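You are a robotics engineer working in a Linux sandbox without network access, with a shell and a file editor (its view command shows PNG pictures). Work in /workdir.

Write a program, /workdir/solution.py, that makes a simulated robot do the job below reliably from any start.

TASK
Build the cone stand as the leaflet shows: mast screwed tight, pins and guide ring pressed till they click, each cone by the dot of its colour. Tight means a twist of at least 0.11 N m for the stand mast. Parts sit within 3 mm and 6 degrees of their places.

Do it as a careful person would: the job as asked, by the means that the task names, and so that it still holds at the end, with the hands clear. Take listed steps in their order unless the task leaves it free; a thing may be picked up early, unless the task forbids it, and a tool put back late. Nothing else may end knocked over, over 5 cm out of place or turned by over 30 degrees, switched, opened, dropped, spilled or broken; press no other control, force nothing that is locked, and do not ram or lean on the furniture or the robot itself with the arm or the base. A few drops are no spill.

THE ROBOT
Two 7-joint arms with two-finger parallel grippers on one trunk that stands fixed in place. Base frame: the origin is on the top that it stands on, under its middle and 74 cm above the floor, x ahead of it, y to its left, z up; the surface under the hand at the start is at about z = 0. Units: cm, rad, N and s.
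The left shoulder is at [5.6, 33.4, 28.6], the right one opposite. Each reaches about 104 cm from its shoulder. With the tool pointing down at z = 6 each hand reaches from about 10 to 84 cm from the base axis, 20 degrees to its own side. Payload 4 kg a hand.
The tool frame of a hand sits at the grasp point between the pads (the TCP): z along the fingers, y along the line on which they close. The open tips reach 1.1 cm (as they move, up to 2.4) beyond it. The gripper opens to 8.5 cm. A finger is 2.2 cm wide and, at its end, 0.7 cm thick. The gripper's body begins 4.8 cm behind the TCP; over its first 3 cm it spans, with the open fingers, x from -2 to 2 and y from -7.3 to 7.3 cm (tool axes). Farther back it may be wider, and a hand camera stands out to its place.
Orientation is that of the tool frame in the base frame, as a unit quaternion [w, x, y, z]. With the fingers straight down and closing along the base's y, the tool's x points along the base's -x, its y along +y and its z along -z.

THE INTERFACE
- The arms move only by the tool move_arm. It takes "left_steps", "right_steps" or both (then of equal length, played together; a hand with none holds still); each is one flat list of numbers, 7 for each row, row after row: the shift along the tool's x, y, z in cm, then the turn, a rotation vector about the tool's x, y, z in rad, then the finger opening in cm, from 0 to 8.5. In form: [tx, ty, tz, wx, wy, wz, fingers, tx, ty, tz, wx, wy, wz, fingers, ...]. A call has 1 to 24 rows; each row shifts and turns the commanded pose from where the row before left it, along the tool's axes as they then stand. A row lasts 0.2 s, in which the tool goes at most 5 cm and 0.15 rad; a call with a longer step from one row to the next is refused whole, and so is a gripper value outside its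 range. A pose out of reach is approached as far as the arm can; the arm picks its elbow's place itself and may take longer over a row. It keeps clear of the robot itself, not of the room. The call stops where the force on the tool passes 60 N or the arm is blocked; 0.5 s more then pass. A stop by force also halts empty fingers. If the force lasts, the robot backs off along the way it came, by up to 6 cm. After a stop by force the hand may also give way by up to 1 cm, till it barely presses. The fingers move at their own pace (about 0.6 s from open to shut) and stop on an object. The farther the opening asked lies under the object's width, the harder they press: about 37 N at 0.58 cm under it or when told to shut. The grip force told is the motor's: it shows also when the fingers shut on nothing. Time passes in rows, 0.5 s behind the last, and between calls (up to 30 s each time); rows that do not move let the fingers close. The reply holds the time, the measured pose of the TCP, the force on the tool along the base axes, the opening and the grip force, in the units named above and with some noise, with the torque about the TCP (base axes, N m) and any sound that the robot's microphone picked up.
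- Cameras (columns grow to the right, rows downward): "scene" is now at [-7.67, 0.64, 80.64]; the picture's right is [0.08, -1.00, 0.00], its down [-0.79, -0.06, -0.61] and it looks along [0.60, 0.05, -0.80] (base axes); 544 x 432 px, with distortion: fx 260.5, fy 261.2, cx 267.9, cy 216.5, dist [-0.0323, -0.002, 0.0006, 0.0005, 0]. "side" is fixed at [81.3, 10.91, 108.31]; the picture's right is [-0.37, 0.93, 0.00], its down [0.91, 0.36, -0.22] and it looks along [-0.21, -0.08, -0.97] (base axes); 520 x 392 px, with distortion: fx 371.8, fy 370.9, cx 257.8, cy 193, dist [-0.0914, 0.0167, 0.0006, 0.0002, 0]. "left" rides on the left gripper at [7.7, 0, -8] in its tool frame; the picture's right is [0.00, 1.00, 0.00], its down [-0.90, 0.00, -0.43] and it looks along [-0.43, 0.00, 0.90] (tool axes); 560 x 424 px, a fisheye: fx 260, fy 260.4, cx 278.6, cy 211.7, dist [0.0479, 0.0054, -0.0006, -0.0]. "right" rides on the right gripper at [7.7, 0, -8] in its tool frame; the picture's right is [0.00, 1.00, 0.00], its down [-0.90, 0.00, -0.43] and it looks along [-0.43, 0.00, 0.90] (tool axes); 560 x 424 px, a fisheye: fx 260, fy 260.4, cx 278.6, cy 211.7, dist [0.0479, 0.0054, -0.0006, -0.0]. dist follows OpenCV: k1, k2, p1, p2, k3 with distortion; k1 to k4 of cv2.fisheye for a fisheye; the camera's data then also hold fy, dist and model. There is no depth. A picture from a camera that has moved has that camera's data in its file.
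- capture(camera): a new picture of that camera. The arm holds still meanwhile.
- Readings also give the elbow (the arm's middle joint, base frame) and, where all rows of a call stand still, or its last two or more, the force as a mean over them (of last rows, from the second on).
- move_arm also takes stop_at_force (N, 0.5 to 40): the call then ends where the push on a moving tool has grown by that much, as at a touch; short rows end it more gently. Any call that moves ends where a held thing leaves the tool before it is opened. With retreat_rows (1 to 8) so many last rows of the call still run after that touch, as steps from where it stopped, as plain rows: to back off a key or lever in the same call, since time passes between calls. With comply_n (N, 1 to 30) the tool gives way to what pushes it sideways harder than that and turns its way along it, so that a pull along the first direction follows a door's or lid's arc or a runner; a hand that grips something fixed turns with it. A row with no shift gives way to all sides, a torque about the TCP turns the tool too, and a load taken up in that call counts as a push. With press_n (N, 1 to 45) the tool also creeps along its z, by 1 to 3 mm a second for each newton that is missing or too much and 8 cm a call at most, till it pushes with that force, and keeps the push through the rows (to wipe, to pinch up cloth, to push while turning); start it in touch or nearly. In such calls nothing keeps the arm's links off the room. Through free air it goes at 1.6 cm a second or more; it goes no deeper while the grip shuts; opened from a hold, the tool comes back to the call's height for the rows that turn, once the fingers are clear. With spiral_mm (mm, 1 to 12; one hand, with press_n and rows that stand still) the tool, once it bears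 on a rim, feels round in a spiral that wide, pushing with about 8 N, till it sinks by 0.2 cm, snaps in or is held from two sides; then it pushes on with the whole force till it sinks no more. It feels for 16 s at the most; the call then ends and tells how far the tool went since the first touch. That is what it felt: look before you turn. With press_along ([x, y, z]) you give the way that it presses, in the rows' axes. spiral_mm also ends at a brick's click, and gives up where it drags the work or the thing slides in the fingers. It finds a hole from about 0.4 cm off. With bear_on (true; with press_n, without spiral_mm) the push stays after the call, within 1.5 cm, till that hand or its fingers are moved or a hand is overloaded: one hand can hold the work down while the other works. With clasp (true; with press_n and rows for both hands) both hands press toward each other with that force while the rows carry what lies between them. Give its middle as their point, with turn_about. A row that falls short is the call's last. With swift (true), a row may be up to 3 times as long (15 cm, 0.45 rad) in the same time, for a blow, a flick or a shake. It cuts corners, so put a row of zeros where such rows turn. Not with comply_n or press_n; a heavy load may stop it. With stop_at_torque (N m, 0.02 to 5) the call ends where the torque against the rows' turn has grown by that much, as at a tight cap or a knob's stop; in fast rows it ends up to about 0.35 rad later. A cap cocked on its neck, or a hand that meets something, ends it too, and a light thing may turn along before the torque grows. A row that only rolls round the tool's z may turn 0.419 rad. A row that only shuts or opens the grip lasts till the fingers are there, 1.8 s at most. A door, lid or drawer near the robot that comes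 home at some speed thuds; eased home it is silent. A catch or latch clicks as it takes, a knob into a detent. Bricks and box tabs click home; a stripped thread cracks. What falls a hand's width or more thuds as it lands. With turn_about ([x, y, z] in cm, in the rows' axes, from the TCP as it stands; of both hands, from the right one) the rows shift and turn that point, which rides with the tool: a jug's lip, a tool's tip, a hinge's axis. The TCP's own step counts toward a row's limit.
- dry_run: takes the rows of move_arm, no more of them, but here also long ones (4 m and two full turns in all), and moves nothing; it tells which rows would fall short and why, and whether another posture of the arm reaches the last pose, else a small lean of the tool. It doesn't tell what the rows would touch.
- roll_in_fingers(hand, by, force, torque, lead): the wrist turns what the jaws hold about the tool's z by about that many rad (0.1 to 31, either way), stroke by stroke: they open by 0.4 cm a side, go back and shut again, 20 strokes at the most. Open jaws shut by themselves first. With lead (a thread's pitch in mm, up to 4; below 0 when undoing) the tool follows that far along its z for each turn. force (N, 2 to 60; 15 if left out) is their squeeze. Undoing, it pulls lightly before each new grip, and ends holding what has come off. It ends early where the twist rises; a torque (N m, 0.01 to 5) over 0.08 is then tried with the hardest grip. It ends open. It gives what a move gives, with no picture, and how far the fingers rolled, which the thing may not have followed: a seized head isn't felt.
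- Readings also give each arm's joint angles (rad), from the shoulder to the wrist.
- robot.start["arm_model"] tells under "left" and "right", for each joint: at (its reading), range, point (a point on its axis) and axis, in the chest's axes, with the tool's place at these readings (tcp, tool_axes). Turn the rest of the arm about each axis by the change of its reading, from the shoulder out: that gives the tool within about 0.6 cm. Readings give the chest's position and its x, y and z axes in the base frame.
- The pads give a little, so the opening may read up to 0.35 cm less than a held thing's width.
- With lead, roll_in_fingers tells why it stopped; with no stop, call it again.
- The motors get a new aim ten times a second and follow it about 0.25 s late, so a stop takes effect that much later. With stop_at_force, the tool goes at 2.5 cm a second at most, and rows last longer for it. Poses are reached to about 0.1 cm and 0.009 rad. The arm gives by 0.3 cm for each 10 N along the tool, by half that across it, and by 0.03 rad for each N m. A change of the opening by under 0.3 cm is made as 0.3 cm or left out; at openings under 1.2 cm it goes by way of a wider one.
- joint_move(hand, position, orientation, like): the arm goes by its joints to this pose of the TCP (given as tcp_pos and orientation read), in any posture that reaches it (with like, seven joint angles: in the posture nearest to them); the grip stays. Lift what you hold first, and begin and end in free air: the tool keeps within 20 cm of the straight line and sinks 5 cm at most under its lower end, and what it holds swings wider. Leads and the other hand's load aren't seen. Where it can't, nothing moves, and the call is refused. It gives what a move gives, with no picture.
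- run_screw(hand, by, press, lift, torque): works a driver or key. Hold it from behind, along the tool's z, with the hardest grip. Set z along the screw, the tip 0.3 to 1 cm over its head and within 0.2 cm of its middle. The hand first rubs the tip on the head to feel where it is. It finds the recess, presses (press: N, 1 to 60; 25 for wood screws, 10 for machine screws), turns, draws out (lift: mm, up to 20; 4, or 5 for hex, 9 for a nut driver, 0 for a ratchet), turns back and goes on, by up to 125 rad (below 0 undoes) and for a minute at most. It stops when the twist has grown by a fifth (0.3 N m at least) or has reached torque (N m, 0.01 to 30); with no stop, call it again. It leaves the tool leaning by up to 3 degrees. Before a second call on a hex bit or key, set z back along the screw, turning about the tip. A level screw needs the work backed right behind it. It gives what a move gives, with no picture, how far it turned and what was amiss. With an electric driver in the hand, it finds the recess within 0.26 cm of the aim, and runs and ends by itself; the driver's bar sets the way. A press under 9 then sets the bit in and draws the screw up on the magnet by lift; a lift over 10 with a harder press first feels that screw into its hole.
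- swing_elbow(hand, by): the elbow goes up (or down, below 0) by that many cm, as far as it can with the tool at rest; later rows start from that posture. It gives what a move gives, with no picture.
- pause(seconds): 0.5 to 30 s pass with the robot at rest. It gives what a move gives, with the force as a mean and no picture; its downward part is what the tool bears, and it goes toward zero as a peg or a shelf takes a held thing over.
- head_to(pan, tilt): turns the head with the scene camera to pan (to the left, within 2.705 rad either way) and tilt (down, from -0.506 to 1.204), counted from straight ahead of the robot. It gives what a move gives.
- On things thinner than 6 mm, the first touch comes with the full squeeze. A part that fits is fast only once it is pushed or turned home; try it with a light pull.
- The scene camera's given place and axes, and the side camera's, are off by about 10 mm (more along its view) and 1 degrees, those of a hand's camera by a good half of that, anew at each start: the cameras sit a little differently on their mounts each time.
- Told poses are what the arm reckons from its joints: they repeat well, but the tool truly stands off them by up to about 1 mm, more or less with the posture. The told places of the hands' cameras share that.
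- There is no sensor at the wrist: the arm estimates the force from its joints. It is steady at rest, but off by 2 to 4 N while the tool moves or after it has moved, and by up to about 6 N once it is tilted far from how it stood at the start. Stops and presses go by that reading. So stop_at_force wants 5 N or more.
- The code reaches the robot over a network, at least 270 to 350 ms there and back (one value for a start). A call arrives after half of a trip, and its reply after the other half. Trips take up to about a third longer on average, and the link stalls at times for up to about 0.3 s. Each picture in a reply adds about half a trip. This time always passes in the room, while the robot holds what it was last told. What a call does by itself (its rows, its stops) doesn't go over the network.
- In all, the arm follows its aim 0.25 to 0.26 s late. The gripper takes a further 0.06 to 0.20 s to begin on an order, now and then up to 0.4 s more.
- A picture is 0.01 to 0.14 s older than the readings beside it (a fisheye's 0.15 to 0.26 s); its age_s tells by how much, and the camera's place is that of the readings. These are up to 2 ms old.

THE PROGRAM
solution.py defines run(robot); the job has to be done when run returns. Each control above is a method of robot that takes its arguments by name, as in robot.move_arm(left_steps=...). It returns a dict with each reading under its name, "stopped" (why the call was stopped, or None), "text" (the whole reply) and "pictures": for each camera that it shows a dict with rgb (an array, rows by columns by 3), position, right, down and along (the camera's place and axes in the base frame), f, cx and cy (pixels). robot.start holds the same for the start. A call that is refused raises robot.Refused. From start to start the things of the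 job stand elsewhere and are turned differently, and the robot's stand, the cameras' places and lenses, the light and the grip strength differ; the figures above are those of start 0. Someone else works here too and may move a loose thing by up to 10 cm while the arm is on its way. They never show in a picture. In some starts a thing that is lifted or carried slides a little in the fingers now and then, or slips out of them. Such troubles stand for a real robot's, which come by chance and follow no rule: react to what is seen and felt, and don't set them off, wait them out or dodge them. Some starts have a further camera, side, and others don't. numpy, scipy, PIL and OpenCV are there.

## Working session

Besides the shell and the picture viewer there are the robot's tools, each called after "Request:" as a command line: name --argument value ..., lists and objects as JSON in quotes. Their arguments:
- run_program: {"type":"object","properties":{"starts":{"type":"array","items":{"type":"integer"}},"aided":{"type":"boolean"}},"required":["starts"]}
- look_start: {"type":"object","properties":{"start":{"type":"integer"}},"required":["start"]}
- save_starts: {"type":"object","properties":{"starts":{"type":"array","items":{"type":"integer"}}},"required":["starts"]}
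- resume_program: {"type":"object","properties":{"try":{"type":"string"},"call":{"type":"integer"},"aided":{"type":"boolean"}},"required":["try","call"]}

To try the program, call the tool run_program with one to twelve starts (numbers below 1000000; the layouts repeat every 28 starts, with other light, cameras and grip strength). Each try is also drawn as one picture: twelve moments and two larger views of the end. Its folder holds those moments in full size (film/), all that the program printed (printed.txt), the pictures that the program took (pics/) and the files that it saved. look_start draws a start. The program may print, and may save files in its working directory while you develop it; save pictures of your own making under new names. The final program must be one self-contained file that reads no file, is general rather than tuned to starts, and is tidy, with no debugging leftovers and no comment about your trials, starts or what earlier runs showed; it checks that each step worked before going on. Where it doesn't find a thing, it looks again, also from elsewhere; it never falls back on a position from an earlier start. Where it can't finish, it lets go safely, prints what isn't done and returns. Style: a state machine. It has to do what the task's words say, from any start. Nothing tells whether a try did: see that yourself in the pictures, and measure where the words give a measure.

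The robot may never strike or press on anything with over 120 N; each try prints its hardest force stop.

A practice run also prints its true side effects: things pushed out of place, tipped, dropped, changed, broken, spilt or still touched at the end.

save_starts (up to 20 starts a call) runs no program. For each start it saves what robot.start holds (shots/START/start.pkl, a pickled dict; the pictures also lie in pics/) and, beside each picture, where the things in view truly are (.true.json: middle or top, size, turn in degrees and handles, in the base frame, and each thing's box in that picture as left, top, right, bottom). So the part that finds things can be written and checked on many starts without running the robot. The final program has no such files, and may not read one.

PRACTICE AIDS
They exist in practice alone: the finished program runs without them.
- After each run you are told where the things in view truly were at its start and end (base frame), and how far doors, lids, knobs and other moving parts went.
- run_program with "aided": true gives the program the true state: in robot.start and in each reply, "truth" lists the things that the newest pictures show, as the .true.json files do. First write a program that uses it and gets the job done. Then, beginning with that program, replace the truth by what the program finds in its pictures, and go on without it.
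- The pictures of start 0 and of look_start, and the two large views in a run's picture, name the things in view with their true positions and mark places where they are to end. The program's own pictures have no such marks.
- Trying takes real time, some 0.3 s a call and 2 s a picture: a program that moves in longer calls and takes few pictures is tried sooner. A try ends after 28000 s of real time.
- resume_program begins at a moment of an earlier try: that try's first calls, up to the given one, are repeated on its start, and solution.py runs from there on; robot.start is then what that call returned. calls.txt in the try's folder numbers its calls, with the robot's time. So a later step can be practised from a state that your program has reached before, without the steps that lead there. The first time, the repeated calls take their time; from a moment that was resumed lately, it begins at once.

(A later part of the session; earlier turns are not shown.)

```bash
cd /workdir; cat src/d_planning.py src/e_hand.py
```

```text
# ---------------------------------------------------------------------------- room to move

UPPER_ARM, FOREARM, WRIST = 42.1, 31.4, 30.95
SHOULDERS = {"left": vec(5.6, 33.4, 28.6), "right": vec(5.6, -33.4, 28.6)}
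ROBOT_BALLS = vec(*[(5.6, side * 33.2, z, 6.5) for side in (-1, 1) for z in range(2, 30, 4)],
                  *[(0, 0, z, 5.0) for z in range(2, 60, 4)])
TRAVEL_GAP = 2.4


class Obstacles:
    """Groups of balls (x, y, z, radius) and convex blocks (their planes) to keep clear of."""

    def __init__(self, groups, blocks):
        self.groups, self.blocks = groups, blocks

    def gaps(self, balls):
        """For each set of balls, the narrowest gap between it and any obstacle, up to 5."""
        centres, radii = balls.reshape(-1, 4)[:, :3], balls[..., 3].ravel()
        nearest = radii + 5
        middles = np.array([group[:, :3].mean(0) for group in self.groups])
        for group, middle, away in zip(self.groups, middles, cdist(middles, centres)):
            near = away - (norm(group[:, :3] - middle) + group[:, 3]).max() < nearest
            distances = (cdist(group[:, :3], centres[near]) - group[:, 3:]).min(0)
            nearest[near] = np.minimum(nearest[near], distances)
        for planes in self.blocks:
            nearest = np.minimum(nearest, (planes[:, :3] @ centres.T + planes[:, 3:]).max(0))
        return (nearest - radii).reshape(balls.shape[:-1]).min(-1)


def block(corners, padding=0.0):
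    """Planes along the faces of a convex body, and more of them that round off its edges."""
    faces = np.unique(ConvexHull(corners).equations[:, :3].round(4), axis=0)
    normals = np.vstack([faces, Z])
    sums = np.array([a + b + c for a, b, c in itertools.combinations_with_replacement(normals, 3)])
    normals = unit(sums[norm(sums) > 0.3])
    return np.c_[normals, -(corners @ normals.T).max(0) - padding]


def below(height):
    return vec((0, 0, 1, -height))


def rotations(q):
    """Tool rotations of coordinates (x, y, z, lean about x, lean about y, yaw)."""
    return turn(q[:, 3:] * [1, 1, 0]) @ turn(q[:, 5:] * Z) @ DOWN


def poses_of(q):
    return [Pose(p, R) for p, R in zip(q[:, :3], rotations(q))]


def between(start, end, step, turn_step):
    """Evenly spaced coordinates after start, up to end."""
    change = end - start
    count = int(max(norm(change[:3]) / step, (norm(change[3:5]) + abs(change[5])) / turn_step)) + 1
    return start + np.linspace(0, 1, count + 1)[1:, None] * change


class Arm:
    """Where an arm can go. Yaw is unwrapped so that the wrist never passes its stop."""

    def __init__(self, name):
        self.shoulder = SHOULDERS[name]
        self.side = np.sign(self.shoulder[1])

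    def facing(self, p, axis):
        """The yaw at which the wrist is untwisted, with the camera away from the shoulder."""
        return bearing(p - WRIST * axis - self.shoulder) + np.pi

    def coordinates(self, poses, twist=0.0):
        p, R = np.array([pose.p for pose in poses]), np.array([pose.R for pose in poses])
        lean = swing(-Z, R[:, :, 2])
        yaw = bearing((turn(-lean) @ R @ DOWN)[:, :, 0])
        near = self.facing(p, R[:, :, 2]) + twist
        return np.c_[p, lean[:, :2], near + wrap(yaw - near)]

    def twist(self, q):
        return q[:, 5] - self.facing(q[:, :3], rotations(q)[:, :, 2])

    def elbow(self, wrist, swivel):
        span = np.clip(norm(wrist - self.shoulder), 15, UPPER_ARM + FOREARM - 0.5)[:, None]
        along = unit(wrist - self.shoulder)
        out = self.side * unit(np.cross(Z, along))
        up = self.side * np.cross(along, out)
        foot = (span ** 2 + UPPER_ARM ** 2 - FOREARM ** 2) / (2 * span)
        return (self.shoulder + foot * along
                + np.sqrt(UPPER_ARM ** 2 - foot ** 2) * (np.cos(swivel) * up + np.sin(swivel) * out))

    def strain(self, q):
        """0 in a comfortable posture, 1 at the limit of reach or of a joint, or with the upper arm plumb."""
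        axis = rotations(q)[:, :, 2]
        wrist = q[:, :3] - WRIST * axis
        span = norm(wrist - self.shoulder)
        bend = np.arccos(np.sum(unit(wrist - self.elbow(wrist, 0.4)) * axis, -1).clip(-1, 1))
        twist = abs(q[:, 5] - self.facing(q[:, :3], axis))
        azimuth = bearing(wrist - self.shoulder)
        forward = np.sum((self.elbow(wrist, 0.0) - self.shoulder) * heading(azimuth), -1) / UPPER_ARM
        return np.max([(span - 65) / 7.0, (36 - span) / 9, (bend - 1.7) / 0.3, (twist - 1.8) / 0.8,
                       (abs(azimuth) - 1.5) / 0.7, (0.3 - forward) / 0.24, 0 * span], 0)

    def balls(self, q, tool_balls, elbow=None):
        """Balls that fill the hand and the arm's links in each of these postures."""
        R = rotations(q)
        wrist = q[:, :3] - WRIST * R[:, :, 2]
        centres, radii = [q[:, None, :3] + tool_balls[:, :3] @ R.transpose(0, 2, 1)], [tool_balls[:, 3]]
        share = np.linspace(0, 0.75, 4)[:, None]
        for joint in [self.elbow(wrist, s) for s in (0.0, 0.8)] if elbow is None else [elbow[None]]:
            for end in (wrist, self.shoulder):
                centres.append(joint[:, None] + 0.8 * share * (end - joint)[:, None])
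                radii.append(np.full(4, 5.0))
        centres = np.concatenate(centres, 1)
        return np.concatenate([centres, np.concatenate(radii)[:, None] + 0 * centres[..., :1]], -1)

    def stance(self, poses, sweep, tool_balls, obstacles):
        """Costs of working at each pose and along sweep from it; infinite where that can't be done."""
        q = self.coordinates(poses)
        shares = np.linspace(0, 1, int(norm(sweep) / 2.5) + 2)
        samples = q[:, None] + shares[:, None] * np.r_[sweep, 0, 0, 0]
        strain = self.strain(samples.reshape(-1, 6)).reshape(len(q), -1).max(1)
        costs = np.full(len(q), np.inf)
        headroom = np.where(tool_balls[:, 3] < 1, 0.0, np.clip(-0.3 * tool_balls[:, 2], 1.2, 7))
        for i in np.flatnonzero(strain < 1):
            balls = self.balls(samples[i], tool_balls)
            tool = balls[:, :len(tool_balls)]
            fingers = balls[0, :, 3] < 1
            gaps = vec(obstacles.gaps(balls[:, fingers]).min(), obstacles.gaps(balls[:, ~fingers]).min())
            if gaps.min() > 0.25 and np.all(tool[..., 2] - tool[..., 3] >= headroom):
                crowding = 6 * ramp(gaps, vec(1.2, 2.0), 0.25) ** 2 + ramp(gaps, 5, 2) / 3
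                costs[i] = 3 * strain[i] ** 2 + crowding @ [0.6, 1]
        return costs


class Router:
    """Finds clear ways between two postures by growing a tree from each of them."""

    SCALE = vec(1, 1, 1, 16, 16, 6)

    def __init__(self, arm, start, goal, tool_balls, obstacles):
        self.arm, self.tool_balls, self.obstacles = arm, tool_balls, obstacles
        self.ends = np.array([start, goal])
        gaps = obstacles.gaps(arm.balls(self.ends, tool_balls))
        self.end_gaps, self.end_strains = np.minimum(gaps, 0.7 * gaps) - 0.1, arm.strain(self.ends)
        self.random = np.random.default_rng(0)

    def clear(self, q):
        """Near an end, as little room will do as there is at that end."""
        level = self.SCALE * [1, 1, 0.1, 1, 1, 1]
        away = cdist(q * level, self.ends * level)
        free = self.arm.strain(q) <= np.maximum((self.end_strains + 0.15 - 0.004 * away).max(1), 1)
        need = np.minimum((self.end_gaps + 0.1 * away).min(1), TRAVEL_GAP)
        if free.any():
            free[free] = self.obstacles.gaps(self.arm.balls(q[free], self.tool_balls)) >= need[free]
        return free

    def joined(self, a, b):
        return self.clear(between(a, b, 1.2, 0.1)).all()

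    def length(self, path):
        return norm(np.diff(path, axis=0) * self.SCALE).sum() + 3 * len(path)

    def grow(self, tree, target):
        """Extends the nearest branch toward the target; returns it and whether it got there."""
        branch = tree[norm((np.array([branch[-1] for branch in tree]) - target) * self.SCALE).argmin()]
        q = between(branch[-1], target, 1.2, 0.1)
        count = np.r_[self.clear(q), False].argmin()
        if count == len(q) or count > 2:
            branch = branch + [q[-1] if count == len(q) else q[count - 2]]
            tree.append(branch)
        return branch, count == len(q)

    def connect(self):
        trees = [[[end]] for end in self.ends]
        for i in range(600):
            near, far = trees[i % 2], trees[1 - i % 2]
            origin = near[self.random.integers(len(near))][-1]
            turning = self.random.random() ** 2
            scatter = self.random.normal(size=6) * [12, 12, 6, 0.3 * turning, 0.3 * turning, 1.2 * turning]
            lift = vec(0, 0, self.random.uniform(0, 14), 0, 0, 0)
            branch, _ = self.grow(near, origin + lift + scatter * (i % 6 > 1))
            other, met = self.grow(far, branch[-1])
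            if met:
                return (branch + other[-2::-1])[::1 - 2 * (i % 2)]
        return None

    def shortened(self, path):
        for _ in range(25 * (len(path) - 2)):
            i, j = np.sort(self.random.integers(len(path) - 1, size=2))
            s, t = np.clip(self.random.uniform([-0.6, 0], [1, 1.6]), 0, 1)
            a, b = path[i] + s * (path[i + 1] - path[i]), path[j] + t * (path[j + 1] - path[j])
            trial = path[:i + 1] + [a] * bool(s > 0) + [b] * bool(t < 1) + path[j + 1:]
            if i < j and self.length(trial) < self.length(path) - 0.3 and self.joined(a, b):
                path = trial
        return path

    def routes(self):
        """Lists of postures from start to goal, short ones first."""
        if self.joined(*self.ends):
            yield list(self.ends)
        for _ in range(2):
            paths = itertools.takewhile(bool, (self.connect() for _ in range(3)))
            yield from sorted(map(self.shortened, paths), key=self.length)


# ---------------------------------------------------------------------------- grasps

def grasp_pose(kind, height, lean):
    """The tool in a part's frame, with the pads' middle at this height and leaning about their axis."""
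    R = turn(lean * Y) @ DOWN
    return Pose(height * Z - (tip_reach(kind.grip_width) - PAD_LENGTH / 2) * R[:, 2], R)


def spun(pose, spins):
    return [pose @ Pose(R=turn(spin * Z)) for spin in spins]


def seat_spins(kind):
    """The turns about its axis that leave an upright part looking the same."""
    return angles(4 if kind is RING else 24)


def grasps(part, height, lean, floor):
    """Ways to take a part at this lean: the tool in the part's frame, the tool's poses for it, and a cost.

    Beside a lying part the fingertips stay above floor, and the less far they reach round it, the dearer.
    """
    kind = part.kind
    grasp = grasp_pose(kind, height, lean)
    if part.upright:
        yield grasp, [pose @ grasp for pose in spun(part.pose, seat_spins(kind))], 0.0
        return
    level = slanting(part.pose.p, bearing(part.pose.axis), part.pose.tilt)
    for frame in spun(level, [0, -0.25, 0.25, np.pi, np.pi - 0.25, np.pi + 0.25]):
        tool = frame @ grasp
        if tool.axis[2] > -0.45:
            continue
        corners = vec(*[(x, side * (opening / 2 + 0.7), tip_reach(opening)) for x in (-1.1, 1.1)
                        for side in (-1, 1) for opening in (kind.grip_width, kind.opening)])
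        rise = max(floor - tool.apply(corners)[:, 2].min(), 0)
        upward = Z - tool.R[2, 1] * tool.R[:, 1]
        tool = tool.shifted(rise * upward / upward[2])
        pad = frame.local(tool.apply(vec(*[(x, 0, tip_reach(kind.grip_width)) for x in (-1.1, 1.1)])))
        depth = -(np.sign(lean) * pad[:, 0]).min()
        if depth > 0.15:
            yield frame.inverse() @ tool, [tool], 4 * ramp(depth, 0.7, 0.15)


# ---------------------------------------------------------------------------- the hands

class Setback(Exception):
    """A step did not go as planned."""


class NoWay(Setback):
    """There is no clear way to a pose; nothing has moved."""


class BaseLost(Setback):
    """The base is not where it was last seen."""


class Link:
    """The robot, its latest readings, and whether it has heard a part click home."""

    def __init__(self, robot):
        self.robot, self.readings = robot, robot.start
        self.clicked = False

    def call(self, control, **arguments):
        try:
            self.readings = getattr(self.robot, control)(**arguments)
        except self.robot.Refused as refusal:
            raise Setback(f"{control} was refused: {refusal}") from refusal
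        self.clicked |= any(sound in str(self.readings.get("heard")) for sound in ("snap", "click"))
        return self.readings

    def picture(self, camera):
        return self.robot.capture(camera=camera)["pictures"][camera]


class Hand(Arm):
    def __init__(self, link, name):
        super().__init__(name)
        self.link, self.name = link, name
        self.mount = CAMERA_MOUNT
        self.casts = []                     # the colour casts of its camera's pictures
        self.asked = min(self.opening, 8.5)
        self.load = None                    # the part in the fingers, posed in the tool frame
        self.route = None                   # the last one travelled
        self.parking = Pose((36, 62 * self.side, 33), turn((np.pi + 0.75 * self.side) * Z) @ DOWN)

    def reading(self, name):
        return self.link.readings[f"{self.name}_{name}"]

    @property
    def pose(self):
        R = Rotation.from_quat(np.roll(self.reading("orientation"), -1)).as_matrix()
        return Pose(self.reading("tcp_pos"), R)

    @property
    def opening(self):
        return self.reading("opening")

    @property
    def here(self):
        return self.coordinates([self.pose], -self.side * self.reading("joint angles")[6])[0]

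    @property
    def carried(self):
        """The load, posed in the robot's frame."""
        return Part(self.load.kind, self.pose @ self.load.pose)

    @property
    def holding(self):
        return self.asked == 0 and self.opening > 0.4

    @property
    def wound_up(self):
        """Whether the shoulder has turned over into the posture in which it soon meets its stop."""
        joints = self.reading("joint angles")
        return joints[1] < 0 or abs(joints[0]) > 2.2

    def tool_balls(self):
        if self.load:
            return np.vstack([gripper_balls(self.opening), self.load.balls])
        return np.unique(np.vstack([gripper_balls(self.opening), gripper_balls(self.asked)]), axis=0)

    def body(self):
        return self.balls(self.here[None], self.tool_balls(), np.array(self.reading("elbow")))[0]

    def look(self):
        """Takes a picture once the arm is at rest."""
        self.link.call("pause", seconds=0.5)
        picture = self.link.picture(self.name)
        tool = Pose(self.pose.p, told_camera(picture).R @ CAMERA_MOUNT.R.T)
        return View(picture, self, tool, self.opening)

    def steps(self, poses):
        """The rows that lead from where the tool is through these poses."""
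        moves = [a.inverse() @ b for a, b in zip([self.pose] + poses, poses)]
        rows = [[*move.p, *Rotation.from_matrix(move.R).as_rotvec(), self.asked] for move in moves]
        return {f"{self.name}_steps": np.ravel(rows).tolist()}

    def follow(self, poses, **options):
        """Moves through the poses. Returns whether a touch that was asked for ended the move."""
        for i in range(0, len(poses), 24):
            stopped = self.link.call("move_arm", **self.steps(poses[i:i + 24]), **options)["stopped"]
            if self.load and not self.holding:
                raise Setback(f"the {self.load.kind.name} has left the fingers")
            if stopped and not options:
                raise Setback(f"the {self.name} arm was stopped: {stopped}")
            if stopped:
                return True
        return False

    def glide(self, goal, step=2.0, **options):
        """Goes straight to a nearby pose."""
        start = self.here
        end = self.coordinates([goal], self.twist(start[None])[0])[0]
        return self.follow(poses_of(between(start, end, step, 0.1)), **options)

    def shift(self, shift, step=2.0, **options):
        shares = np.linspace(0, 1, int(norm(shift) / step) + 2)[1:]
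        return self.follow([self.pose.shifted(share * shift) for share in shares], **options)

    def centre(self, point, goal):
        """Shifts the tool until this point of its frame is at the goal, as nearly as the arm can."""
        for _ in range(3):
            miss = goal - self.pose.apply(point)
            coarse = abs(miss) > [0.056, 0.056, 0.1]
            if not coarse.any():
                break
            self.shift(miss * coarse)

    def in_reach(self, route):
        count = 24 // (len(route) - 1)
        q = np.vstack([np.linspace(a, b, count + 1)[1:] for a, b in zip(route, route[1:])])
        try:
            return "fall short" not in self.link.robot.dry_run(**self.steps(poses_of(q)))["text"]
        except self.link.robot.Refused:
            return False

    def travel(self, goal, obstacles):
        """Goes round the obstacles to a pose."""
        router = Router(self, self.here, self.coordinates([goal])[0], self.tool_balls(), obstacles)
        route = next(filter(self.in_reach, router.routes()), None)
        if route is None:
            raise NoWay(f"the {self.name} hand finds no clear way to {goal.p.round()}")
        self.drive(route)
        if norm(self.pose.p - goal.p) > 1.0 or norm(self.pose.R - goal.R).max() > 0.08:
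            raise Setback(f"the {self.name} hand fell short of {goal.p.round()}")

    def drive(self, route):
        self.route = route
        legs = [between(a, b, 3.0 if self.load else 4.3, 0.13) for a, b in zip(route, route[1:])]
        self.follow(poses_of(np.vstack([np.vstack([leg, leg[-1]]) for leg in legs])))

    def go_back(self):
        self.drive(self.route[::-1])

    def unwind(self):
        """Takes the plain posture at the parking place."""
        orientation = np.roll(Rotation.from_matrix(self.parking.R).as_quat(), 1)
        self.link.call("joint_move", hand=self.name, position=self.parking.p.tolist(),
                       orientation=orientation.tolist(), like=[-0.75 * self.side, 0.3, 0, 1.5, 0, 1.3, 0])

    def grip(self, opening):
        self.asked = opening
        self.follow([self.pose] * 2)

    def closes_on(self, width):
        self.grip(0)
        return abs(self.opening - width) < 0.45

    @property
    def pressing_way(self):
        """Where to aim for a plumb push: under load the arm stretches away from its shoulder."""
        return unit(-Z - 0.004 * (self.pose.p - self.shoulder) * [1, 1, 0])

    def press(self, force, rows=6, **options):
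        """Pushes straight down on the spot, and keeps the push up."""
        along = self.pressing_way @ self.pose.R
        self.follow([self.pose] * rows, press_n=force, press_along=along.tolist(), **options)

    def ease(self):
        """Takes a push back."""
        if self.reading("contact_force")[2] > 9:
            self.press(5)

    @staticmethod
    def viewpoints(aim, distance, leans, aside=0.0):
        """Tool poses at these leans from which the camera has aim this far ahead and to its right."""
        sight = CAMERA_MOUNT.p + distance * vec(-0.3, 0, 0.954) + aside * Y
        spins = turn(angles(16)[:, None] * Z) @ DOWN
        return [Pose(aim - R @ sight, R) for lean in leans for R in turn(lean) @ spins]
```

```bash
cd /workdir; cat tu.py t61.py dev_tail.py; cp -r src src_v7
```

```text
import pickle,glob,json,sys,time
from sol import *
class H:  # stand-in for a hand
    def __init__(s): s.mount=CAMERA_MOUNT; s.casts=[]
def qR(q): return Rotation.from_quat([q[1],q[2],q[3],q[0]]).as_matrix()
OFF={'left':vec(0.019,-0.013,0.022),'right':vec(-0.074,-0.1,-0.096)}
def mk(pic,hand,opening,off):
    t=told_camera(pic).shifted(-off)@CAMERA_MOUNT.inverse()
    return View(pic,hand,t,opening)
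def old(f,h,hand,op=None):
    pic,r=pickle.load(open(f,'rb')); return mk(pic,hand,r.get(h+'_opening',8.5) if op is None else op,OFF[h])
def start(s):
    d=pickle.load(open(f'shots/{s}/start.pkl','rb')); V={}
    for c,p in d['pictures'].items():
        if c in('left','right'): V[c]=View(p,H(),Pose(d[c+'_tcp_pos'],qR(d[c+'_orientation'])),8.5)
        else: V[c]=View(p)
    th={}
    for f in glob.glob(f'shots/{s}/pics/*.true.json'):
        for t in json.load(open(f))['things']: th[(t['name'],tuple(t['centre']))]=t
    return d,V,list(th.values())
def draw(v,parts,others=(),sc=2,mask=True,box=None):
    im=np.clip(v.rgb*(1 if not mask else (0.75+0.25*v.usable[...,None]))+(0 if not mask else (1-v.usable[...,None])*np.array([0,40,0])),0,255).astype(np.uint8)
    im=cv2.resize(im,None,fx=sc,fy=sc,interpolation=cv2.INTER_CUBIC)
    allp=[]
    for p in parts:
        for pts,n,o,w,sw in part_edges(v,p,[q for q in list(parts)+list(others) if q is not p],2):
            u=v.project(pts); allp.append(u)
            for a,oo,ww in zip(u,o,w):
                cv2.circle(im,tuple(((a+0.5)*sc*8-4).astype(int)),6,(0,255,0) if ww>0.2 and abs(oo)<1.1 else (255,0,0),-1,shift=3)
    if box and allp and len(np.vstack(allp)):
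        c=(np.vstack(allp).min(0)+np.vstack(allp).max(0))/2*sc
        im=cv2.getRectSubPix(im,(box,box),tuple(map(float,c)))
    return im
def save(ims,cols,f='v.png'):
    Hh=max(i.shape[0] for i in ims);W=max(i.shape[1] for i in ims)
    ims=[cv2.copyMakeBorder(i,0,Hh-i.shape[0],0,W-i.shape[1],0) for i in ims]
    while len(ims)%cols: ims.append(np.zeros_like(ims[0]))
    cv2.imwrite(f,np.vstack([np.hstack(ims[i:i+cols]) for i in range(0,len(ims),cols)])[:,:,::-1])
def hands0():
    out={}
    for h in ('left','right'):
        hd=H(); vs=[old(f'runs/004_start0/cal_{h}_{i}.pkl',h,hd) for i in range(9)]
        b,sc=find_base(vs[0]); b,n=fit_base(vs[0],b,[])
        m,b,e=fit_mount(vs,[base_marks(v,b,[],0.6) for v in vs],b); hd.mount=m; out[h]=hd
    return out
def truth_parts(th):
    out=[]
    for t in th:
        n=t['name']; c=vec(*t['centre'])
        if 'rayon' in n: out.append(Part(CONES[n.split()[0]],Pose(c-5*Z)))
        elif 'holder' in n: out.append(Part(HOLDER,Pose(c-2.1*Z)))
        elif 'pin' in n: out.append(Part(PIN,Pose(c-4.4*Z)))
        elif 'ring' in n: out.append(Part(RING,Pose(c-1.35*Z,turn(np.radians(t['yaw'])*Z))))
        elif 'mast' in n:
            a=heading(np.radians(t['yaw'])-np.pi/2); a=a if abs(t['yaw'])>20 else -a; out.append(Part(MAST,Pose(c-10.6*a,turn(swing(Z,a)))))
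    return out
def mounts0():
    out={}
    for h,m in pickle.load(open('mounts0.pkl','rb')).items():
        out[h]=H(); out[h].mount=m
    return out
def profile_view(v,part,rmax=3.0,res=0.01,pad=0.8):
    """picture resampled on the plane through the axis that faces the camera"""
    e=part.pose.local(v.camera.p); side=heading(bearing(e)+np.pi/2)
    hs=np.arange(part.kind.length+pad,-pad,-res); rs=np.arange(-rmax,rmax,res)
    pts=hs[:,None,None]*Z+rs[None,:,None]*side
    im=np.clip(255*(v.read(v.rgb,v.project(part.pose.apply(pts)),cv2.INTER_CUBIC).clip(0,255)/255)**0.6,0,255).astype(np.uint8).copy()
    for s in part.kind.solids:
        for sg in(-1,1):
            cv2.polylines(im,[np.c_[(sg*s.r+rmax)/res,(hs[0]-s.h)/res].astype(np.int32)],False,(255,0,0),1)
    return im
import os
def pics_of(run):
    out=[]
    for f in sorted(glob.glob(f'runs/{run}/pics/*.png'),key=lambda f:int(os.path.basename(f).split('_')[0])):
        n,c=os.path.basename(f)[:-4].split('_')
        p=json.load(open(f[:-4]+'.json')); p['rgb']=cv2.imread(f)[:,:,::-1].copy(); out.append((int(n),c,p))
    return out
def raw_views(run,s,count=None):
    d,V,th=start(s); hands={}; off={}
    for h in('left','right'):
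        hands[h]=H(); hands[h].name=h
        off[h]=told_camera(d['pictures'][h]).p-(Pose(d[h+'_tcp_pos'],qR(d[h+'_orientation']))@CAMERA_MOUNT).p
    vs=[]
    for n,c,p in pics_of(run):
        if n and c in hands:
            v=mk(p,hands[c],8.5,off[c]); v.n=n; vs.append(v)
            if len(vs)==count: break
    return vs,hands,th
def load(run):
    """log entries, with the pictures put back"""
    log=pickle.load(open(f'runs/{run}/log.pkl','rb')); pics=[x for x in pics_of(run) if x[0]>0]
    i=0
    for e in log[1:]:
        if e[0]=='capture' and not isinstance(e[2],str):
            c=e[1]['camera']
            while pics[i][1]!=c: i+=1
            e[2]['pictures'][c]['rgb']=pics[i][2]['rgb']; e[2]['n']=pics[i][0]; i+=1
    return log
def log_views(log):
    hands={}
    for h in('left','right'): hands[h]=H(); hands[h].name=h
    vs=[]
    for k,(name,kw,r,b) in enumerate(log):
        if name=='capture' and kw['camera'] in hands:
            h=kw['camera']; bh=b['hands'][h]; pic=r['pictures'][h]; v=mk(pic,hands[h],bh['opening'],bh['offset']) if 'offset' in bh else View(pic,hands[h],Pose(bh['tool'][0],told_camera(pic).R@CAMERA_MOUNT.R.T),bh['opening']); v.k=k; v.n=r['n']; v.bel=b; v.reply=r; vs.append(v)
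    return vs,hands
def true_things(s): return start(s%28)[2]
def calibrated(run,s=None):
    s=int(run.split('start')[1]) if s is None else s
    log=load(run); vs,hands=log_views(log); th=true_things(s)
    T=[t for t in th if 'base' in t['name']][0]; base=level_pose([*T['centre'][:2],np.radians(T['yaw'])])
    for h,hd in hands.items():
        cv=[v for v in vs if v.hand is hd and v.bel['state']=='calibrate']; sg=[]
        for v in cv:
            b,sc=find_base(v,base.p,4); b=level_pose([*b.p[:2],base.yaw+wrap(b.yaw-base.yaw,np.pi/2)])
            sg.append(base_marks(v,fit_base(v,b,[])[0],[],0.4))
        hd.mount,b,e=fit_mount(cv,sg,base)
    for v in vs: v.remount(v.hand.mount)
    return log,vs,b,th
_tp=truth_parts
def cached(r):
    f=f'cache/{r}.pkl'
    if not os.path.exists(f):
        os.makedirs('cache',exist_ok=True)
        log,vs,base,th=calibrated('014_start'+r)
        pickle.dump(([(v.reply['pictures'][v.hand.name],v.hand.name,(v.hand.mount.p,v.hand.mount.R),(v.tool.p,v.tool.R),v.opening,v.bel['state']) for v in vs],(base.p,base.R),vs[-1].bel['leaflet'],th),open(f,'wb'))
    raw,base,leaf,th=pickle.load(open(f,'rb')); vs=[]
    for pic,h,m,t,op,st in raw:
        hd=H(); hd.name=h; hd.mount=Pose(*m); v=View(pic,hd,Pose(*t),op); v.state=st; vs.append(v)
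    base=Pose(*base); aim=lambda v: v.tool.apply(CAMERA_MOUNT.p+34*vec(-0.3,0,0.954))
    cal=[v for v in vs if v.state=='calibrate']; sv=sorted([v for v in vs if v.state=='survey'],key=lambda v:norm(aim(v)-base.p))
    return cal,sv,base,Pose(*leaf),truth_parts(th)
KINDS={k.name:k for k in KIT}
def replay(run):
    log=load(run); vs,hands=log_views(log)
    for v in vs:
        v.hand.mount=Pose(*log[-1][3]['hands'][v.hand.name]['mount']); v.remount(v.hand.mount); v.state=v.bel['state']
        v.base=v.bel['base'] and Pose(*v.bel['base']); v.parts=[Part(KINDS[n],Pose(*p)) for n,p,s in v.bel['parts']]
        l=v.bel['hands'][v.hand.name]['load']; v.load=l and Part(KINDS[l[0]],v.tool@Pose(*l[1]))
    return log,vs
class FakeLink:
    def __init__(s,r): s.readings=r
def bench_at(log,k):
    """the bench as believed at call k"""
    r=next(e[2] for e in log[k-1::-1] if not isinstance(e[2],str) and 'left_tcp_pos' in e[2]); b=log[k][3]
    link=FakeLink(r); hands=[Hand(link,n) for n in('left','right')]; bench=Bench(hands)
    bench.base=Pose(*b['base']); bench.leaflet=Pose(*b['leaflet']); bench.unseen=-9
    bench.parts=[Part(KINDS[n],Pose(*p)) for n,p,s in b['parts']]
    for p,(n,_,s) in zip(bench.parts,b['parts']): p.slot=s or None
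    for h in hands:
        l=b['hands'][h.name]['load']; h.load=l and Part(KINDS[l[0]],Pose(*l[1])); h.mount=Pose(*b['hands'][h.name]['mount'])
    return bench
from tu import *
def bench_full(run,k):
    log=load(run); b=bench_at(log,k)
    e=next(e for e in log if e[0]=='capture' and e[1]['camera']=='scene'); b.overview=View(e[2]['pictures']['scene'])
    return b
if __name__=='__main__':
  for run,ks,kind,st in (('025_start114',(142,175),MAST,0),('025_start117',(486,511,700),HOLDER,2),('025_start128',(289,320,353,442),PIN,1)):
    for k in ks:
        b=bench_full(run,k); part=[p for p in b.loose() if p.kind is kind and not p.upright][0]
        slots=[s for s in leaflet_slots(COLOURS) if s.step==st and not any(s.holds(p,b.base) for p in b.built())]
        slots.sort(key=lambda slot: -norm(slot.pose(b.base).p))
        t=time.time()
        s,p=next(((s,p) for s,p in ways_on(b,slots) if p),(None,None))
        print(run,k,part.centre.round(1),len(slots),p and (s.place,p.part.kind.name,p.part.centre.round(1),p.hand.name,round(p.cost,1),p.height,p.pick.p.round(1),p.pick.axis.round(2),p.pick.R[:,1].round(2),p.setting and p.setting.p.round()),round(time.time()-t,1))


# ======== development only
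import pickle, time, traceback, sys, builtins
OUT = []
def say(*a): OUT.append(' '.join(map(str, a)))
def print(*a, **k): say('!!', *a); builtins.print(f'{REC[0].t:.0f}s [{len(REC[0].log)-1}]', *a)
REC = []; DROPS = 0
def dump_pose(p): return None if p is None else (p.p.copy(), p.R.copy())
NAMES = {'stand mast': 'mast', 'spool pin': 'pin', 'cone holder': 'holder', 'guide ring': 'guide ring', **{f'{c} rayon cone': f'{c} cone' for c in COLOURS}}
class Recorder:
    def __init__(s, robot):
        s.r = robot; s.start = robot.start; s.Refused = robot.Refused; s.job = None; s.state = ''; s.t = 0; s.truth = []
        s.log = [('start', {}, s.slim(robot.start), None)]
    def slim(s, r):
        r = dict(r)
        if 'pictures' in r: r['pictures'] = {c: {k: v for k, v in p.items() if k != 'rgb'} for c, p in r['pictures'].items()}
        return r
    def belief(s):
        j = s.job; b = j.bench
        return dict(state=s.state, base=dump_pose(b.base), leaflet=dump_pose(b.leaflet), hand=j.hand and j.hand.name,
                    slot=j.slot and (j.slot.kind.name, j.slot.place), parts=[(p.kind.name, dump_pose(p.pose), bool(p.slot)) for p in b.parts],
                    hands={h.name: dict(mount=dump_pose(h.mount), opening=h.opening, tool=dump_pose(h.pose), load=h.load and (h.load.kind.name, dump_pose(h.load.pose))) for h in j.hands})
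    def true_error(s, part):
        c = [t for t in s.truth if NAMES.get(t['name']) == part.kind.name]
        if not c: return ''
        t = min(c, key=lambda t: norm(part.centre - t['centre']))
        return f' ERR {P3(part.centre - t["centre"])} tilt {np.degrees(part.pose.tilt):.0f}/{t.get("tilt", 0)}'
    def dropping(s, name, kw):
        j = s.job
        if not DROPS or name != 'move_arm' or s.state not in ('carry', 'hand_over', 'align') or not j.hand.load or j.hand.name + '_steps' not in kw or len(kw) > 1: return None
        if 'rng' not in s.__dict__:
            s.rng = np.random.default_rng(int(abs(s.start['left_tcp_pos'][0] * 1000 + s.start['right_tcp_pos'][1] * 77777)))
            s.todo = list(s.rng.choice(['mast', 'pin', 'holder', 'cone', 'ring'], DROPS, replace=False, p=[.12, .22, .24, .28, .14])); say('DROPS', s.todo)
        kind = j.hand.load.kind.name.split()[-1]; rows = np.reshape(kw[j.hand.name + '_steps'], (-1, 7))
        if kind not in s.todo: return None
        if s.state == 'align':
            if s.rng.random() < 0.4: return None
            rows = np.vstack([rows, np.zeros((3, 7))])
        elif len(rows) < 5 or s.rng.random() < 0.45: return None
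        s.todo.remove(kind); i = s.rng.integers(0, min(len(rows) - 2, 8 if kind == "ring" else 17)); rows = rows[:i + 3].copy(); rows[i:, 6] = min(j.hand.opening + 1.6, 8.5)
        rows = np.vstack([rows, np.zeros((4, 7))]); r = s.r.move_arm(**{j.hand.name + '_steps': rows.ravel().tolist()})
        r['stopped'] = 'dropped on purpose'; print('DROP', kind, 'at', r[j.hand.name + '_tcp_pos']); return r
    def __getattr__(s, name):
        def f(**kw):
            bel = s.belief()
            try:
                r = s.dropping(name, kw) or getattr(s.r, name)(**kw)
            except s.Refused as e:
                s.log.append((name, kw, 'REFUSED ' + str(e), bel)); say('REFUSED', name, e); raise
            s.log.append((name, kw, s.slim(r), bel)); s.t = r.get('time_s', s.t)
            if name == 'capture' and 'truth' in r: s.truth = r['truth'] if isinstance(r['truth'], list) else r['truth'].get('things', [])
            opts = {k: v for k, v in kw.items() if 'steps' not in k and 'along' not in k}
            j = s.job; info = ''
            if name == 'move_arm' and s.state in DETAIL and j.hand.load and j.hand.name + '_steps' in kw:
                old, j.link.readings = j.link.readings, r
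                c = j.bench.base.inverse() @ j.hand.carried.pose
                info = f'at {P3(c.p - j.slot.place)} ax {np.round(c.axis[:2], 3).tolist()} F {j.hand.reading("contact_force")} op {j.hand.opening}'
                j.link.readings = old
            if name == 'roll_in_fingers': info = f'rolled {r.get("fingers rolled")}'; opts = ''
            if info or r.get('stopped') or r.get('heard') or name == 'joint_move':
                st = str(r.get('stopped') or '')
                say(f'      [{len(s.log)-1}]', name.replace('move_arm', ''), opts or '', 'touch' if 'as much as was asked' in st else st[:150], r.get('heard') or '', info)
            if r.get('heard') and s.state not in ('click',): builtins.print(f'{s.t:.0f}s heard', r['heard'], 'in', s.state)
            if name == 'dry_run' and 'fall short' in r['text']: say('      dry', r['text'][:200])
            return r
        return f
DETAIL = ('align', 'enter', 'insert', 'settle', 'click', 'start_thread')
def P3(v): return np.round(v, 2).tolist()
def deg(R): return np.round(np.degrees(Rotation.from_matrix(R).as_rotvec()), 1).tolist()
def instrument(rec):
    def wrap_state(name):
        f = getattr(Job, name)
        def g(self):
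            t = time.process_time(); rec.state = name
            try: return f(self)
            finally:
                h = self.hand; b = self.bench; info = ''
                if name == 'choose' and self.plan: p = self.plan; info = f'{p.part.kind.name} at {P3(p.part.centre)} {p.hand.name} cost {p.cost:.1f} lean {np.degrees(np.pi-p.grasp.tilt):.0f} -> {P3(self.slot.pose(b.base).p)}' + (f' SET {P3(p.setting.p)}' if p.setting else '')
                if name in ('overlook', 'calibrate', 'relocate') and b.base: info = f'base {P3(b.base.p)} {np.degrees(b.base.yaw):.1f} leaflet {P3(b.leaflet.p)} {np.degrees(b.leaflet.yaw):.0f}'
                if name == 'survey': info = f'{len(b.parts)}: ' + ' | '.join(f'{p.kind.name[:4]} {np.round(p.centre,1).tolist()}' + ('' if p.upright else 'L') for p in b.loose())
                if name == 'approach': info = f'{P3(self.plan.part.centre)}'
                if name in ('grasp', 'hand_over', 'examine') and h.load: info = f'op {h.opening} in hand {P3(h.load.pose.p)} axis {np.round(h.load.pose.axis,3).tolist()} base {P3(b.base.p)} {np.degrees(b.base.yaw):.1f}'
                if name in ('tighten', 'verify'): info = f'base {P3(b.base.p)} {np.degrees(b.base.yaw):.1f}'
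                say(f'{rec.t:6.0f}s [{len(rec.log)-1}] cpu {time.process_time()-t:4.1f} {name} {info}')
        g.__name__ = name
        setattr(Job, name, g)
    for n in 'overlook calibrate survey choose approach grasp hand_over carry examine steady align enter insert settle click start_thread tighten release verify recover give_up finish put_down inspect relocate set_aside'.split():
        if hasattr(Job, n): wrap_state(n)
    fp = fit_part
    def fit_logged(views, kind, pose, *a, **k):
        part, share = fp(views, kind, pose, *a, **k)
        caller = traceback.extract_stack()[-2].name
        if rec.state != 'survey' and caller not in ('fit_held', '<genexpr>', 'fit_resting'): say(f'      fit {caller} {kind.name} x{len(views)} share {share:.2f} moved {P3(part.pose.p-pose.p)} {deg(part.pose.R@pose.R.T)}' + rec.true_error(part))
        return part, share
    globals()['fit_part'] = fit_logged
    def logged(name):
        f = globals()[name]
        def g(views, part, *a):
            r = f(views, part, *a)
            if rec.state != 'survey': say(f'      {name} {part.kind.name} x{len(views)} share {r[1]:.2f} {"SLID" if r[2:] and r[2] else ""} moved {P3(r[0].pose.p-part.pose.p)} {deg(r[0].pose.R@part.pose.R.T)}' + rec.true_error(r[0]) + ' was' + rec.true_error(part).split('tilt')[0])
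            return r
        globals()[name] = g
    logged('fit_held'); logged('fit_resting')
def run(robot):
    rec = Recorder(robot); REC.append(rec); instrument(rec); t = time.time()
    try: rec.job = Job(rec); rec.job.run()
    except Exception: builtins.print(traceback.format_exc()); say(traceback.format_exc())
    finally:
        if type(robot).__name__ != "Mock":
            pickle.dump(rec.log, open('log.pkl', 'wb')); open('dev.txt', 'w').write('\n'.join(OUT) + '\n')
```

```bash
cd /workdir; cat src/c_search.py; grep -n "KIT\|^MAST\|^PIN\|^HOLDER\|^CONES\|^RING" src/a_geometry.py
```

```text
# ---------------------------------------------------------------------------- searching

def evidence(views, look, points):
    """How well each set of points (last but one axis) fits the material, over views with their masks."""
    total, count = 0.0, 0.3 * points.shape[-2]
    for view, mask in views:
        image = np.dstack([view.look(look) * mask, 255 * mask])
        weight = np.minimum(0.16 / view.pixel_size(points), 1) ** 2 / 255
        sums = (view.read(image, view.project(points)) * weight[..., None]).sum(-2)
        total, count = total + sums[..., 0], count + sums[..., 1]
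    return total / count


def attitudes(kind, astray):
    """The ways a part may rest, as groups of poses over the origin that share their height."""
    if kind is MAST:
        standing, lying = ([TRAY_FLOOR, 2.6], [kind.lying]) if astray else ([], [(CRADLE_AXIS, 0.0)])
    elif not astray:
        standing, lying = [PIN_IN_RACK if kind is PIN else TRAY_FLOOR], []
    elif kind is RING:
        standing, lying = [BASE_TOP], []
    else:
        rises = [kind.lying[1], 0.25] if kind is HOLDER else [kind.lying[1]]
        standing, lying = [BASE_TOP], [(kind.lying[0] + level, rise) for level in (0.2, BASE_TOP) for rise in rises]
    spins = angles(72)[:18] if kind is RING else [0.0]
    return ([[Pose(height * Z, turn(spin * Z)) for spin in spins] for height in standing]
            + [[slanting(height * Z, yaw, np.pi / 2 - rise) for yaw in angles(int(7 * kind.length))]
               for height, rise in lying])


def seeds(views, look, height, limit):
    """Places at this height that have the material's colour in most views, the clearest first."""
    points = [np.zeros((0, 3))]
    for view, mask in views:
        rows, columns = np.nonzero((view.look(look) * mask)[::2, ::2] > 127)
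        rays = view.rays(2.0 * np.c_[columns, rows])
        rays = rays[rays[:, 2] < -0.3]
        points.append(view.camera.p + rays * (height - view.camera.p[2]) / rays[:, 2:])
    points = np.unique(np.round(np.vstack(points) / 0.35), axis=0) * [0.35, 0.35, 0] + height * Z
    points = points[(points[:, 0] > 0) & (norm(points) < 100)]
    scores = evidence(views, look, points[:, None])
    order = np.argsort(-scores)[:limit]
    return points[order[scores[order] > 0.3]]


def guesses(views, kind, astray, known):
    """Rough poses of parts of this kind other than the known ones, the likeliest first."""
    solid, found = kind.solids[0], []
    bodies = [part.pose.apply(piece.skin) for part in known for piece in part.kind.solids]
    views = [(view, view.without(bodies)) for view in views]
    for group in attitudes(kind, astray):
        centres = seeds(views, solid.look, group[0].at(solid.middle)[2], 6000)
        for part in known:
            centres = centres[(cdist(centres, part.balls[:, :3]) - part.balls[:, 3]).min(1) > 0.3]
        if len(group) > 1:
            centres = centres[::1 + len(centres) * len(group) // 12000]
        turns = np.array([pose.R for pose in group])

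        def probe(look, points):
            offsets = (points - solid.middle * Z) @ turns.transpose(0, 2, 1)
            batches = np.array_split(centres, 1 + len(centres) * offsets.size // 300000)
            return np.vstack([evidence(views, look, batch[:, None, None] + offsets) for batch in batches])

        scores = probe(solid.look, solid.inside) - 0.6 * probe(solid.look, solid.around)
        if len(group) > 1:
            scores = scores * (0.3 + 2 * probe("edge", kind.rims))
        for i in np.flatnonzero(scores.max(1, initial=0) > (0.16 if len(group) > 1 else 0.08)):
            R = turns[scores[i].argmax()]
            found.append((scores[i].max(), centres[i], Pose(centres[i] - solid.middle * R[:, 2], R)))
    kept = []
    for _, centre, pose in sorted(found, key=lambda entry: -entry[0]):
        if all(norm(centre - other) > solid.r.max() + 0.8 or abs(tilt - pose.tilt) > 0.4 for other, tilt in kept):
            kept.append((centre, pose.tilt))
            yield pose


def fit_resting(views, part, others, slack):
    """Refits a loose part that may be off by about slack; also gives the share of matching outline."""
    kind, pose = part.kind, part.pose
    height = slack / 2 if len(views) > 1 else 0.03
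    yaw = 0.1 if kind is RING else 1e-3 if part.upright else slack / kind.length
    veers = [0] if part.upright else vec(0, -1, 1, -2, 2) * yaw
    if not part.upright and len(views) > 1 and kind is not MAST:
        veers = np.r_[veers, veers[:3] + np.pi]
    pivot = pose.at(kind.solids[0].middle)
    spread = vec(slack, slack, height, 1e-3, 1e-3, yaw)
    plumb = pose.turned(swing(pose.axis, Z), pivot) if part.upright else pose
    part, share = max((fit_part(views, kind, plumb.turned(veer * Z, pivot), others, spread) for veer in veers),
                      key=lambda fit: fit[1])
    rivals = [fit_part(views, kind, pose, others, spread)] if norm(pose.axis - plumb.axis) > 0.01 else []
    if len(views) > 1 and 0.25 < share < 0.7:
        rivals.append(fit_part(views, kind, part.pose, others, spread + [0, 0, 0, 0.08, 0.08, 0]))
    best = max([(part, share), *(fit for fit in rivals if fit[1] > share + 0.12)], key=lambda fit: fit[1])
    if kind is PIN and len(views) > 1 and not part.upright:
        reverse = best[0].pose.turned(np.pi * unit(np.cross(Z, best[0].pose.axis)), best[0].centre)
        best = max(best, fit_part(views, kind, reverse, others, spread), key=lambda fit: fit[1])
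    return best


def fit_held(views, part, tool, others):
    """Refits a part in the fingers. Gives the part, the matching share, and whether it has slid."""
    kind, pivot = part.kind, tool.at(0.5)
    spread = vec(0.15, 0.015, 0.2, 0.004, 0.02, 0.03 if kind is RING else 1e-3)
    swivels = vec(-2, -1, 0, 1, 2) * (0.02 if kind is PIN else 0.4 / norm(part.pose.p - pivot))
    firm = spread * (1 if len(views) > 1 else vec(0.1, 0.5, 0.3, 0.3, 0.1, 1))
    best = first = fit_part(views, kind, part.pose, others, firm, tool.R)
    slides = [(along * part.pose.axis, 0 * Z) for along in (-1.2, -0.8, -0.4, 0.4)]
    slides += [(across * tool.R[:, 0], 0 * Z) for across in (-0.35, 0.35)]
    slides += [(0 * Z, angle * tool.R[:, 1]) for angle in swivels]
    if kind in TAPERED and len(views) > 1:
        slides += [(0 * Z, angle * tool.R[:, 0]) for angle in (-0.1, 0.1)]
        spread[[1, 3]] = 0.05, 0.03
    for gain in (0.1, 0.03, 0.03):
        starts = [best[0].pose.turned(rotvec, pivot).shifted(shift) for shift, rotvec in slides]
        rival = max((fit_part(views, kind, start, others, spread, tool.R) for start in starts),
                    key=lambda fit: fit[1])
        if rival[1] < best[1] + gain:
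            break
        best = rival
    return *best, best is not first


def presence(views, part, others):
    """In how many views a part's place can be seen, and how well its colour fills that place."""
    seen, fill = np.array([filling(view, part, others) for view in views]).T
    seen = ramp(seen, 0.2, 0.8) * [view.pixel_size(part.centre) < 0.24 for view in views]
    return seen.sum(), fill @ seen / max(seen.sum(), 1e-9)


def facing_views(views, part, others, count=5):
    """The views that show a part best."""
    worth = [filling(view, part, others)[0] / view.pixel_size(part.centre) for view in views]
    return [views[i] for i in np.argsort(worth)[::-1][:count] if worth[i] > 0.3 * max(worth)]


def confirmed(views, part, others):
    """How well the views bear a part out (zero if they don't), and the part at its refitted pose."""
    views = facing_views(views, part, others)
    if len(views) < 2 or presence(views, part, others)[1] < 0.2:
        return 0.0, part
    for _ in range(4):
        before = part.centre
        part, share = fit_resting(views, part, others, 0.5)
        if share < 0.4 or norm(part.centre - before) < 0.15:
            break
    seen, fill = presence(views, part, others)
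    plausible = seen > 1.3 and fill > 0.45 and share > 0.55 and part.bottom > -0.7
    return plausible * share * np.sqrt(fill), part


def missing(kind, parts):
    return KIT[kind] - sum(part.kind is kind for part in parts)


def find_parts(views, known, allowed):
    """Adds the parts of the kit that are missing from known, as far as the views show them."""
    parts = list(known)
    for astray, kind in itertools.product((False, True), (*CONES.values(), RING, MAST, PIN, HOLDER)):
        wanted, trials = missing(kind, parts), []
        poses = (pose for pose in guesses(views, kind, astray, parts) if allowed(pose.p))
        for pose in itertools.islice(poses, wanted and wanted + 8):
            quality, part = confirmed(views, Part(kind, pose), parts)
            trials = distinct(trials + [(quality, part)], parts)[:wanted]
            if len(trials) == wanted and trials[-1][0] > 0.68:
                break
        parts += [part for _, part in trials]
    return parts


def distinct(trials, known):
    """The confirmed trials that get in the way of no known part and of no better trial, the best first."""
    kept = []
    for quality, part in sorted(trials, key=lambda trial: -trial[0]):
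        if quality and not any(overlap(part, other) for other in known + [trial[1] for trial in kept]):
            kept.append((quality, part))
    return kept


def overlap(part, other):
    return (cdist(part.balls[:, :3], other.balls[:, :3])
            < 0.6 * (part.balls[:, 3:] + other.balls[:, 3]) - 0.2).any()


def best_place(score, xs, ys, yaws):
    """The best level pose on a grid, refined, and its score. score rates many places at one turn."""
    def ranked(xs, ys, yaws):
        places = np.stack(np.meshgrid(xs, ys, 0), -1).reshape(-1, 1, 3)
        scores = np.array([score(places, turn(yaw * Z)) for yaw in yaws])
        return sorted(zip(scores.max(1), *places[scores.argmax(1), 0, :2].T, yaws), reverse=True)

    steps = np.outer([1.33 * (xs[1] - xs[0]), 1.33 * (ys[1] - ys[0]), 0.67 * (yaws[1] - yaws[0])],
                     np.linspace(-1, 1, 11))
    best, *place = max(ranked(*(vec(*rough[1:])[:, None] + steps))[0] for rough in ranked(xs, ys, yaws)[:10])
    return level_pose(place), best


def find_leaflet(view, base):
    """The pose of the leaflet's stand, from its outline against the bare table, and its score."""
    sheet = vec(*[(x, -9.65 + 14.85 * t, 26.5 * t) for x in (-19.5, -10, 0, 10, 19.5) for t in (0.04, 0.5, 0.96)],
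                *[(x, y, 0) for x in (-19.5, 0, 19.5) for y in (0, 8.2)])
    beside = vec(*[(x, -9.65 + 14.85 * t, 26.5 * t) for x in (-23, 23) for t in (0, 0.5, 1)],
                 *[(x, y, 0) for x in (-23, 23) for y in (0, 9)],
                 *[(x, y, 0) for x in (-20, -10, 0, 10, 20) for y in (-11.5, 11.5)])

    def score(places, R):
        inner, outer = view.project(places + sheet @ R.T), view.project(places + beside @ R.T)
        return ((view.shows(inner) - view.like("table", inner)).mean(1) ** 3
                * view.like("table", outer).mean(1) * (norm(places[:, 0] - base.p) > 20))

    return best_place(score, np.arange(4, 70, 1.5), np.arange(-55, 55, 1.5), angles(60))


def find_stand(views, base, colours, built):
    """The base's pose near its last one, from the colours of its dots and of the parts that it carries."""
    marks = [(colour, dot + 0.45 * CORNERS) for colour, dot in zip(colours, DOTS)]
    marks += [(solid.look, base.local(part.pose.apply(solid.inside[::9])))
              for part in built if part.kind not in (PIN, HOLDER) for solid in part.kind.solids[:1]]
    masked = [(view, view.usable) for view in views]

    def score(places, R):
        return sum(evidence(masked, look, places + points @ R.T) for look, points in marks)

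    steps = np.arange(-12, 12.1, 0.8)
    return best_place(score, base.p[0] + steps, base.p[1] + steps, base.yaw + np.arange(-0.8, 0.81, 0.08))[0]
206:MAST = Kind("mast", [Solid("purple", (16.9, 1.1), (19.9, 1.1)),
209:PIN = Kind("pin", [Solid("purple", (0.0, 0.22), (0.12, 0.33), (1.2, 0.33), (1.201, 0.8), (1.5, 0.8),
211:HOLDER = Kind("holder", [Solid("dark", (0.3, 1.32), (4.05, 0.95), (4.2, 0.82)),
213:RING = Kind("guide ring", [Solid("purple", (0.0, 1.08), (2.5, 1.08), (2.7, 0.92))], 2.6, 4.4, None)
214:CONES = {colour: cone_kind(colour) for colour in COLOURS}
216:KIT = {MAST: 1, PIN: 4, HOLDER: 4, **{cone: 1 for cone in CONES.values()}, RING: 1}
218:RING_RADIUS, WIRE_RADIUS = 7.05, 0.2
221:RING.rims = WIRES[1::2]
222:RING.skin = np.vstack([RING.skin, WIRES])
223:RING.balls = np.vstack([RING.balls, np.c_[RING.rims, np.full(len(RING.rims), 0.4)]])
```

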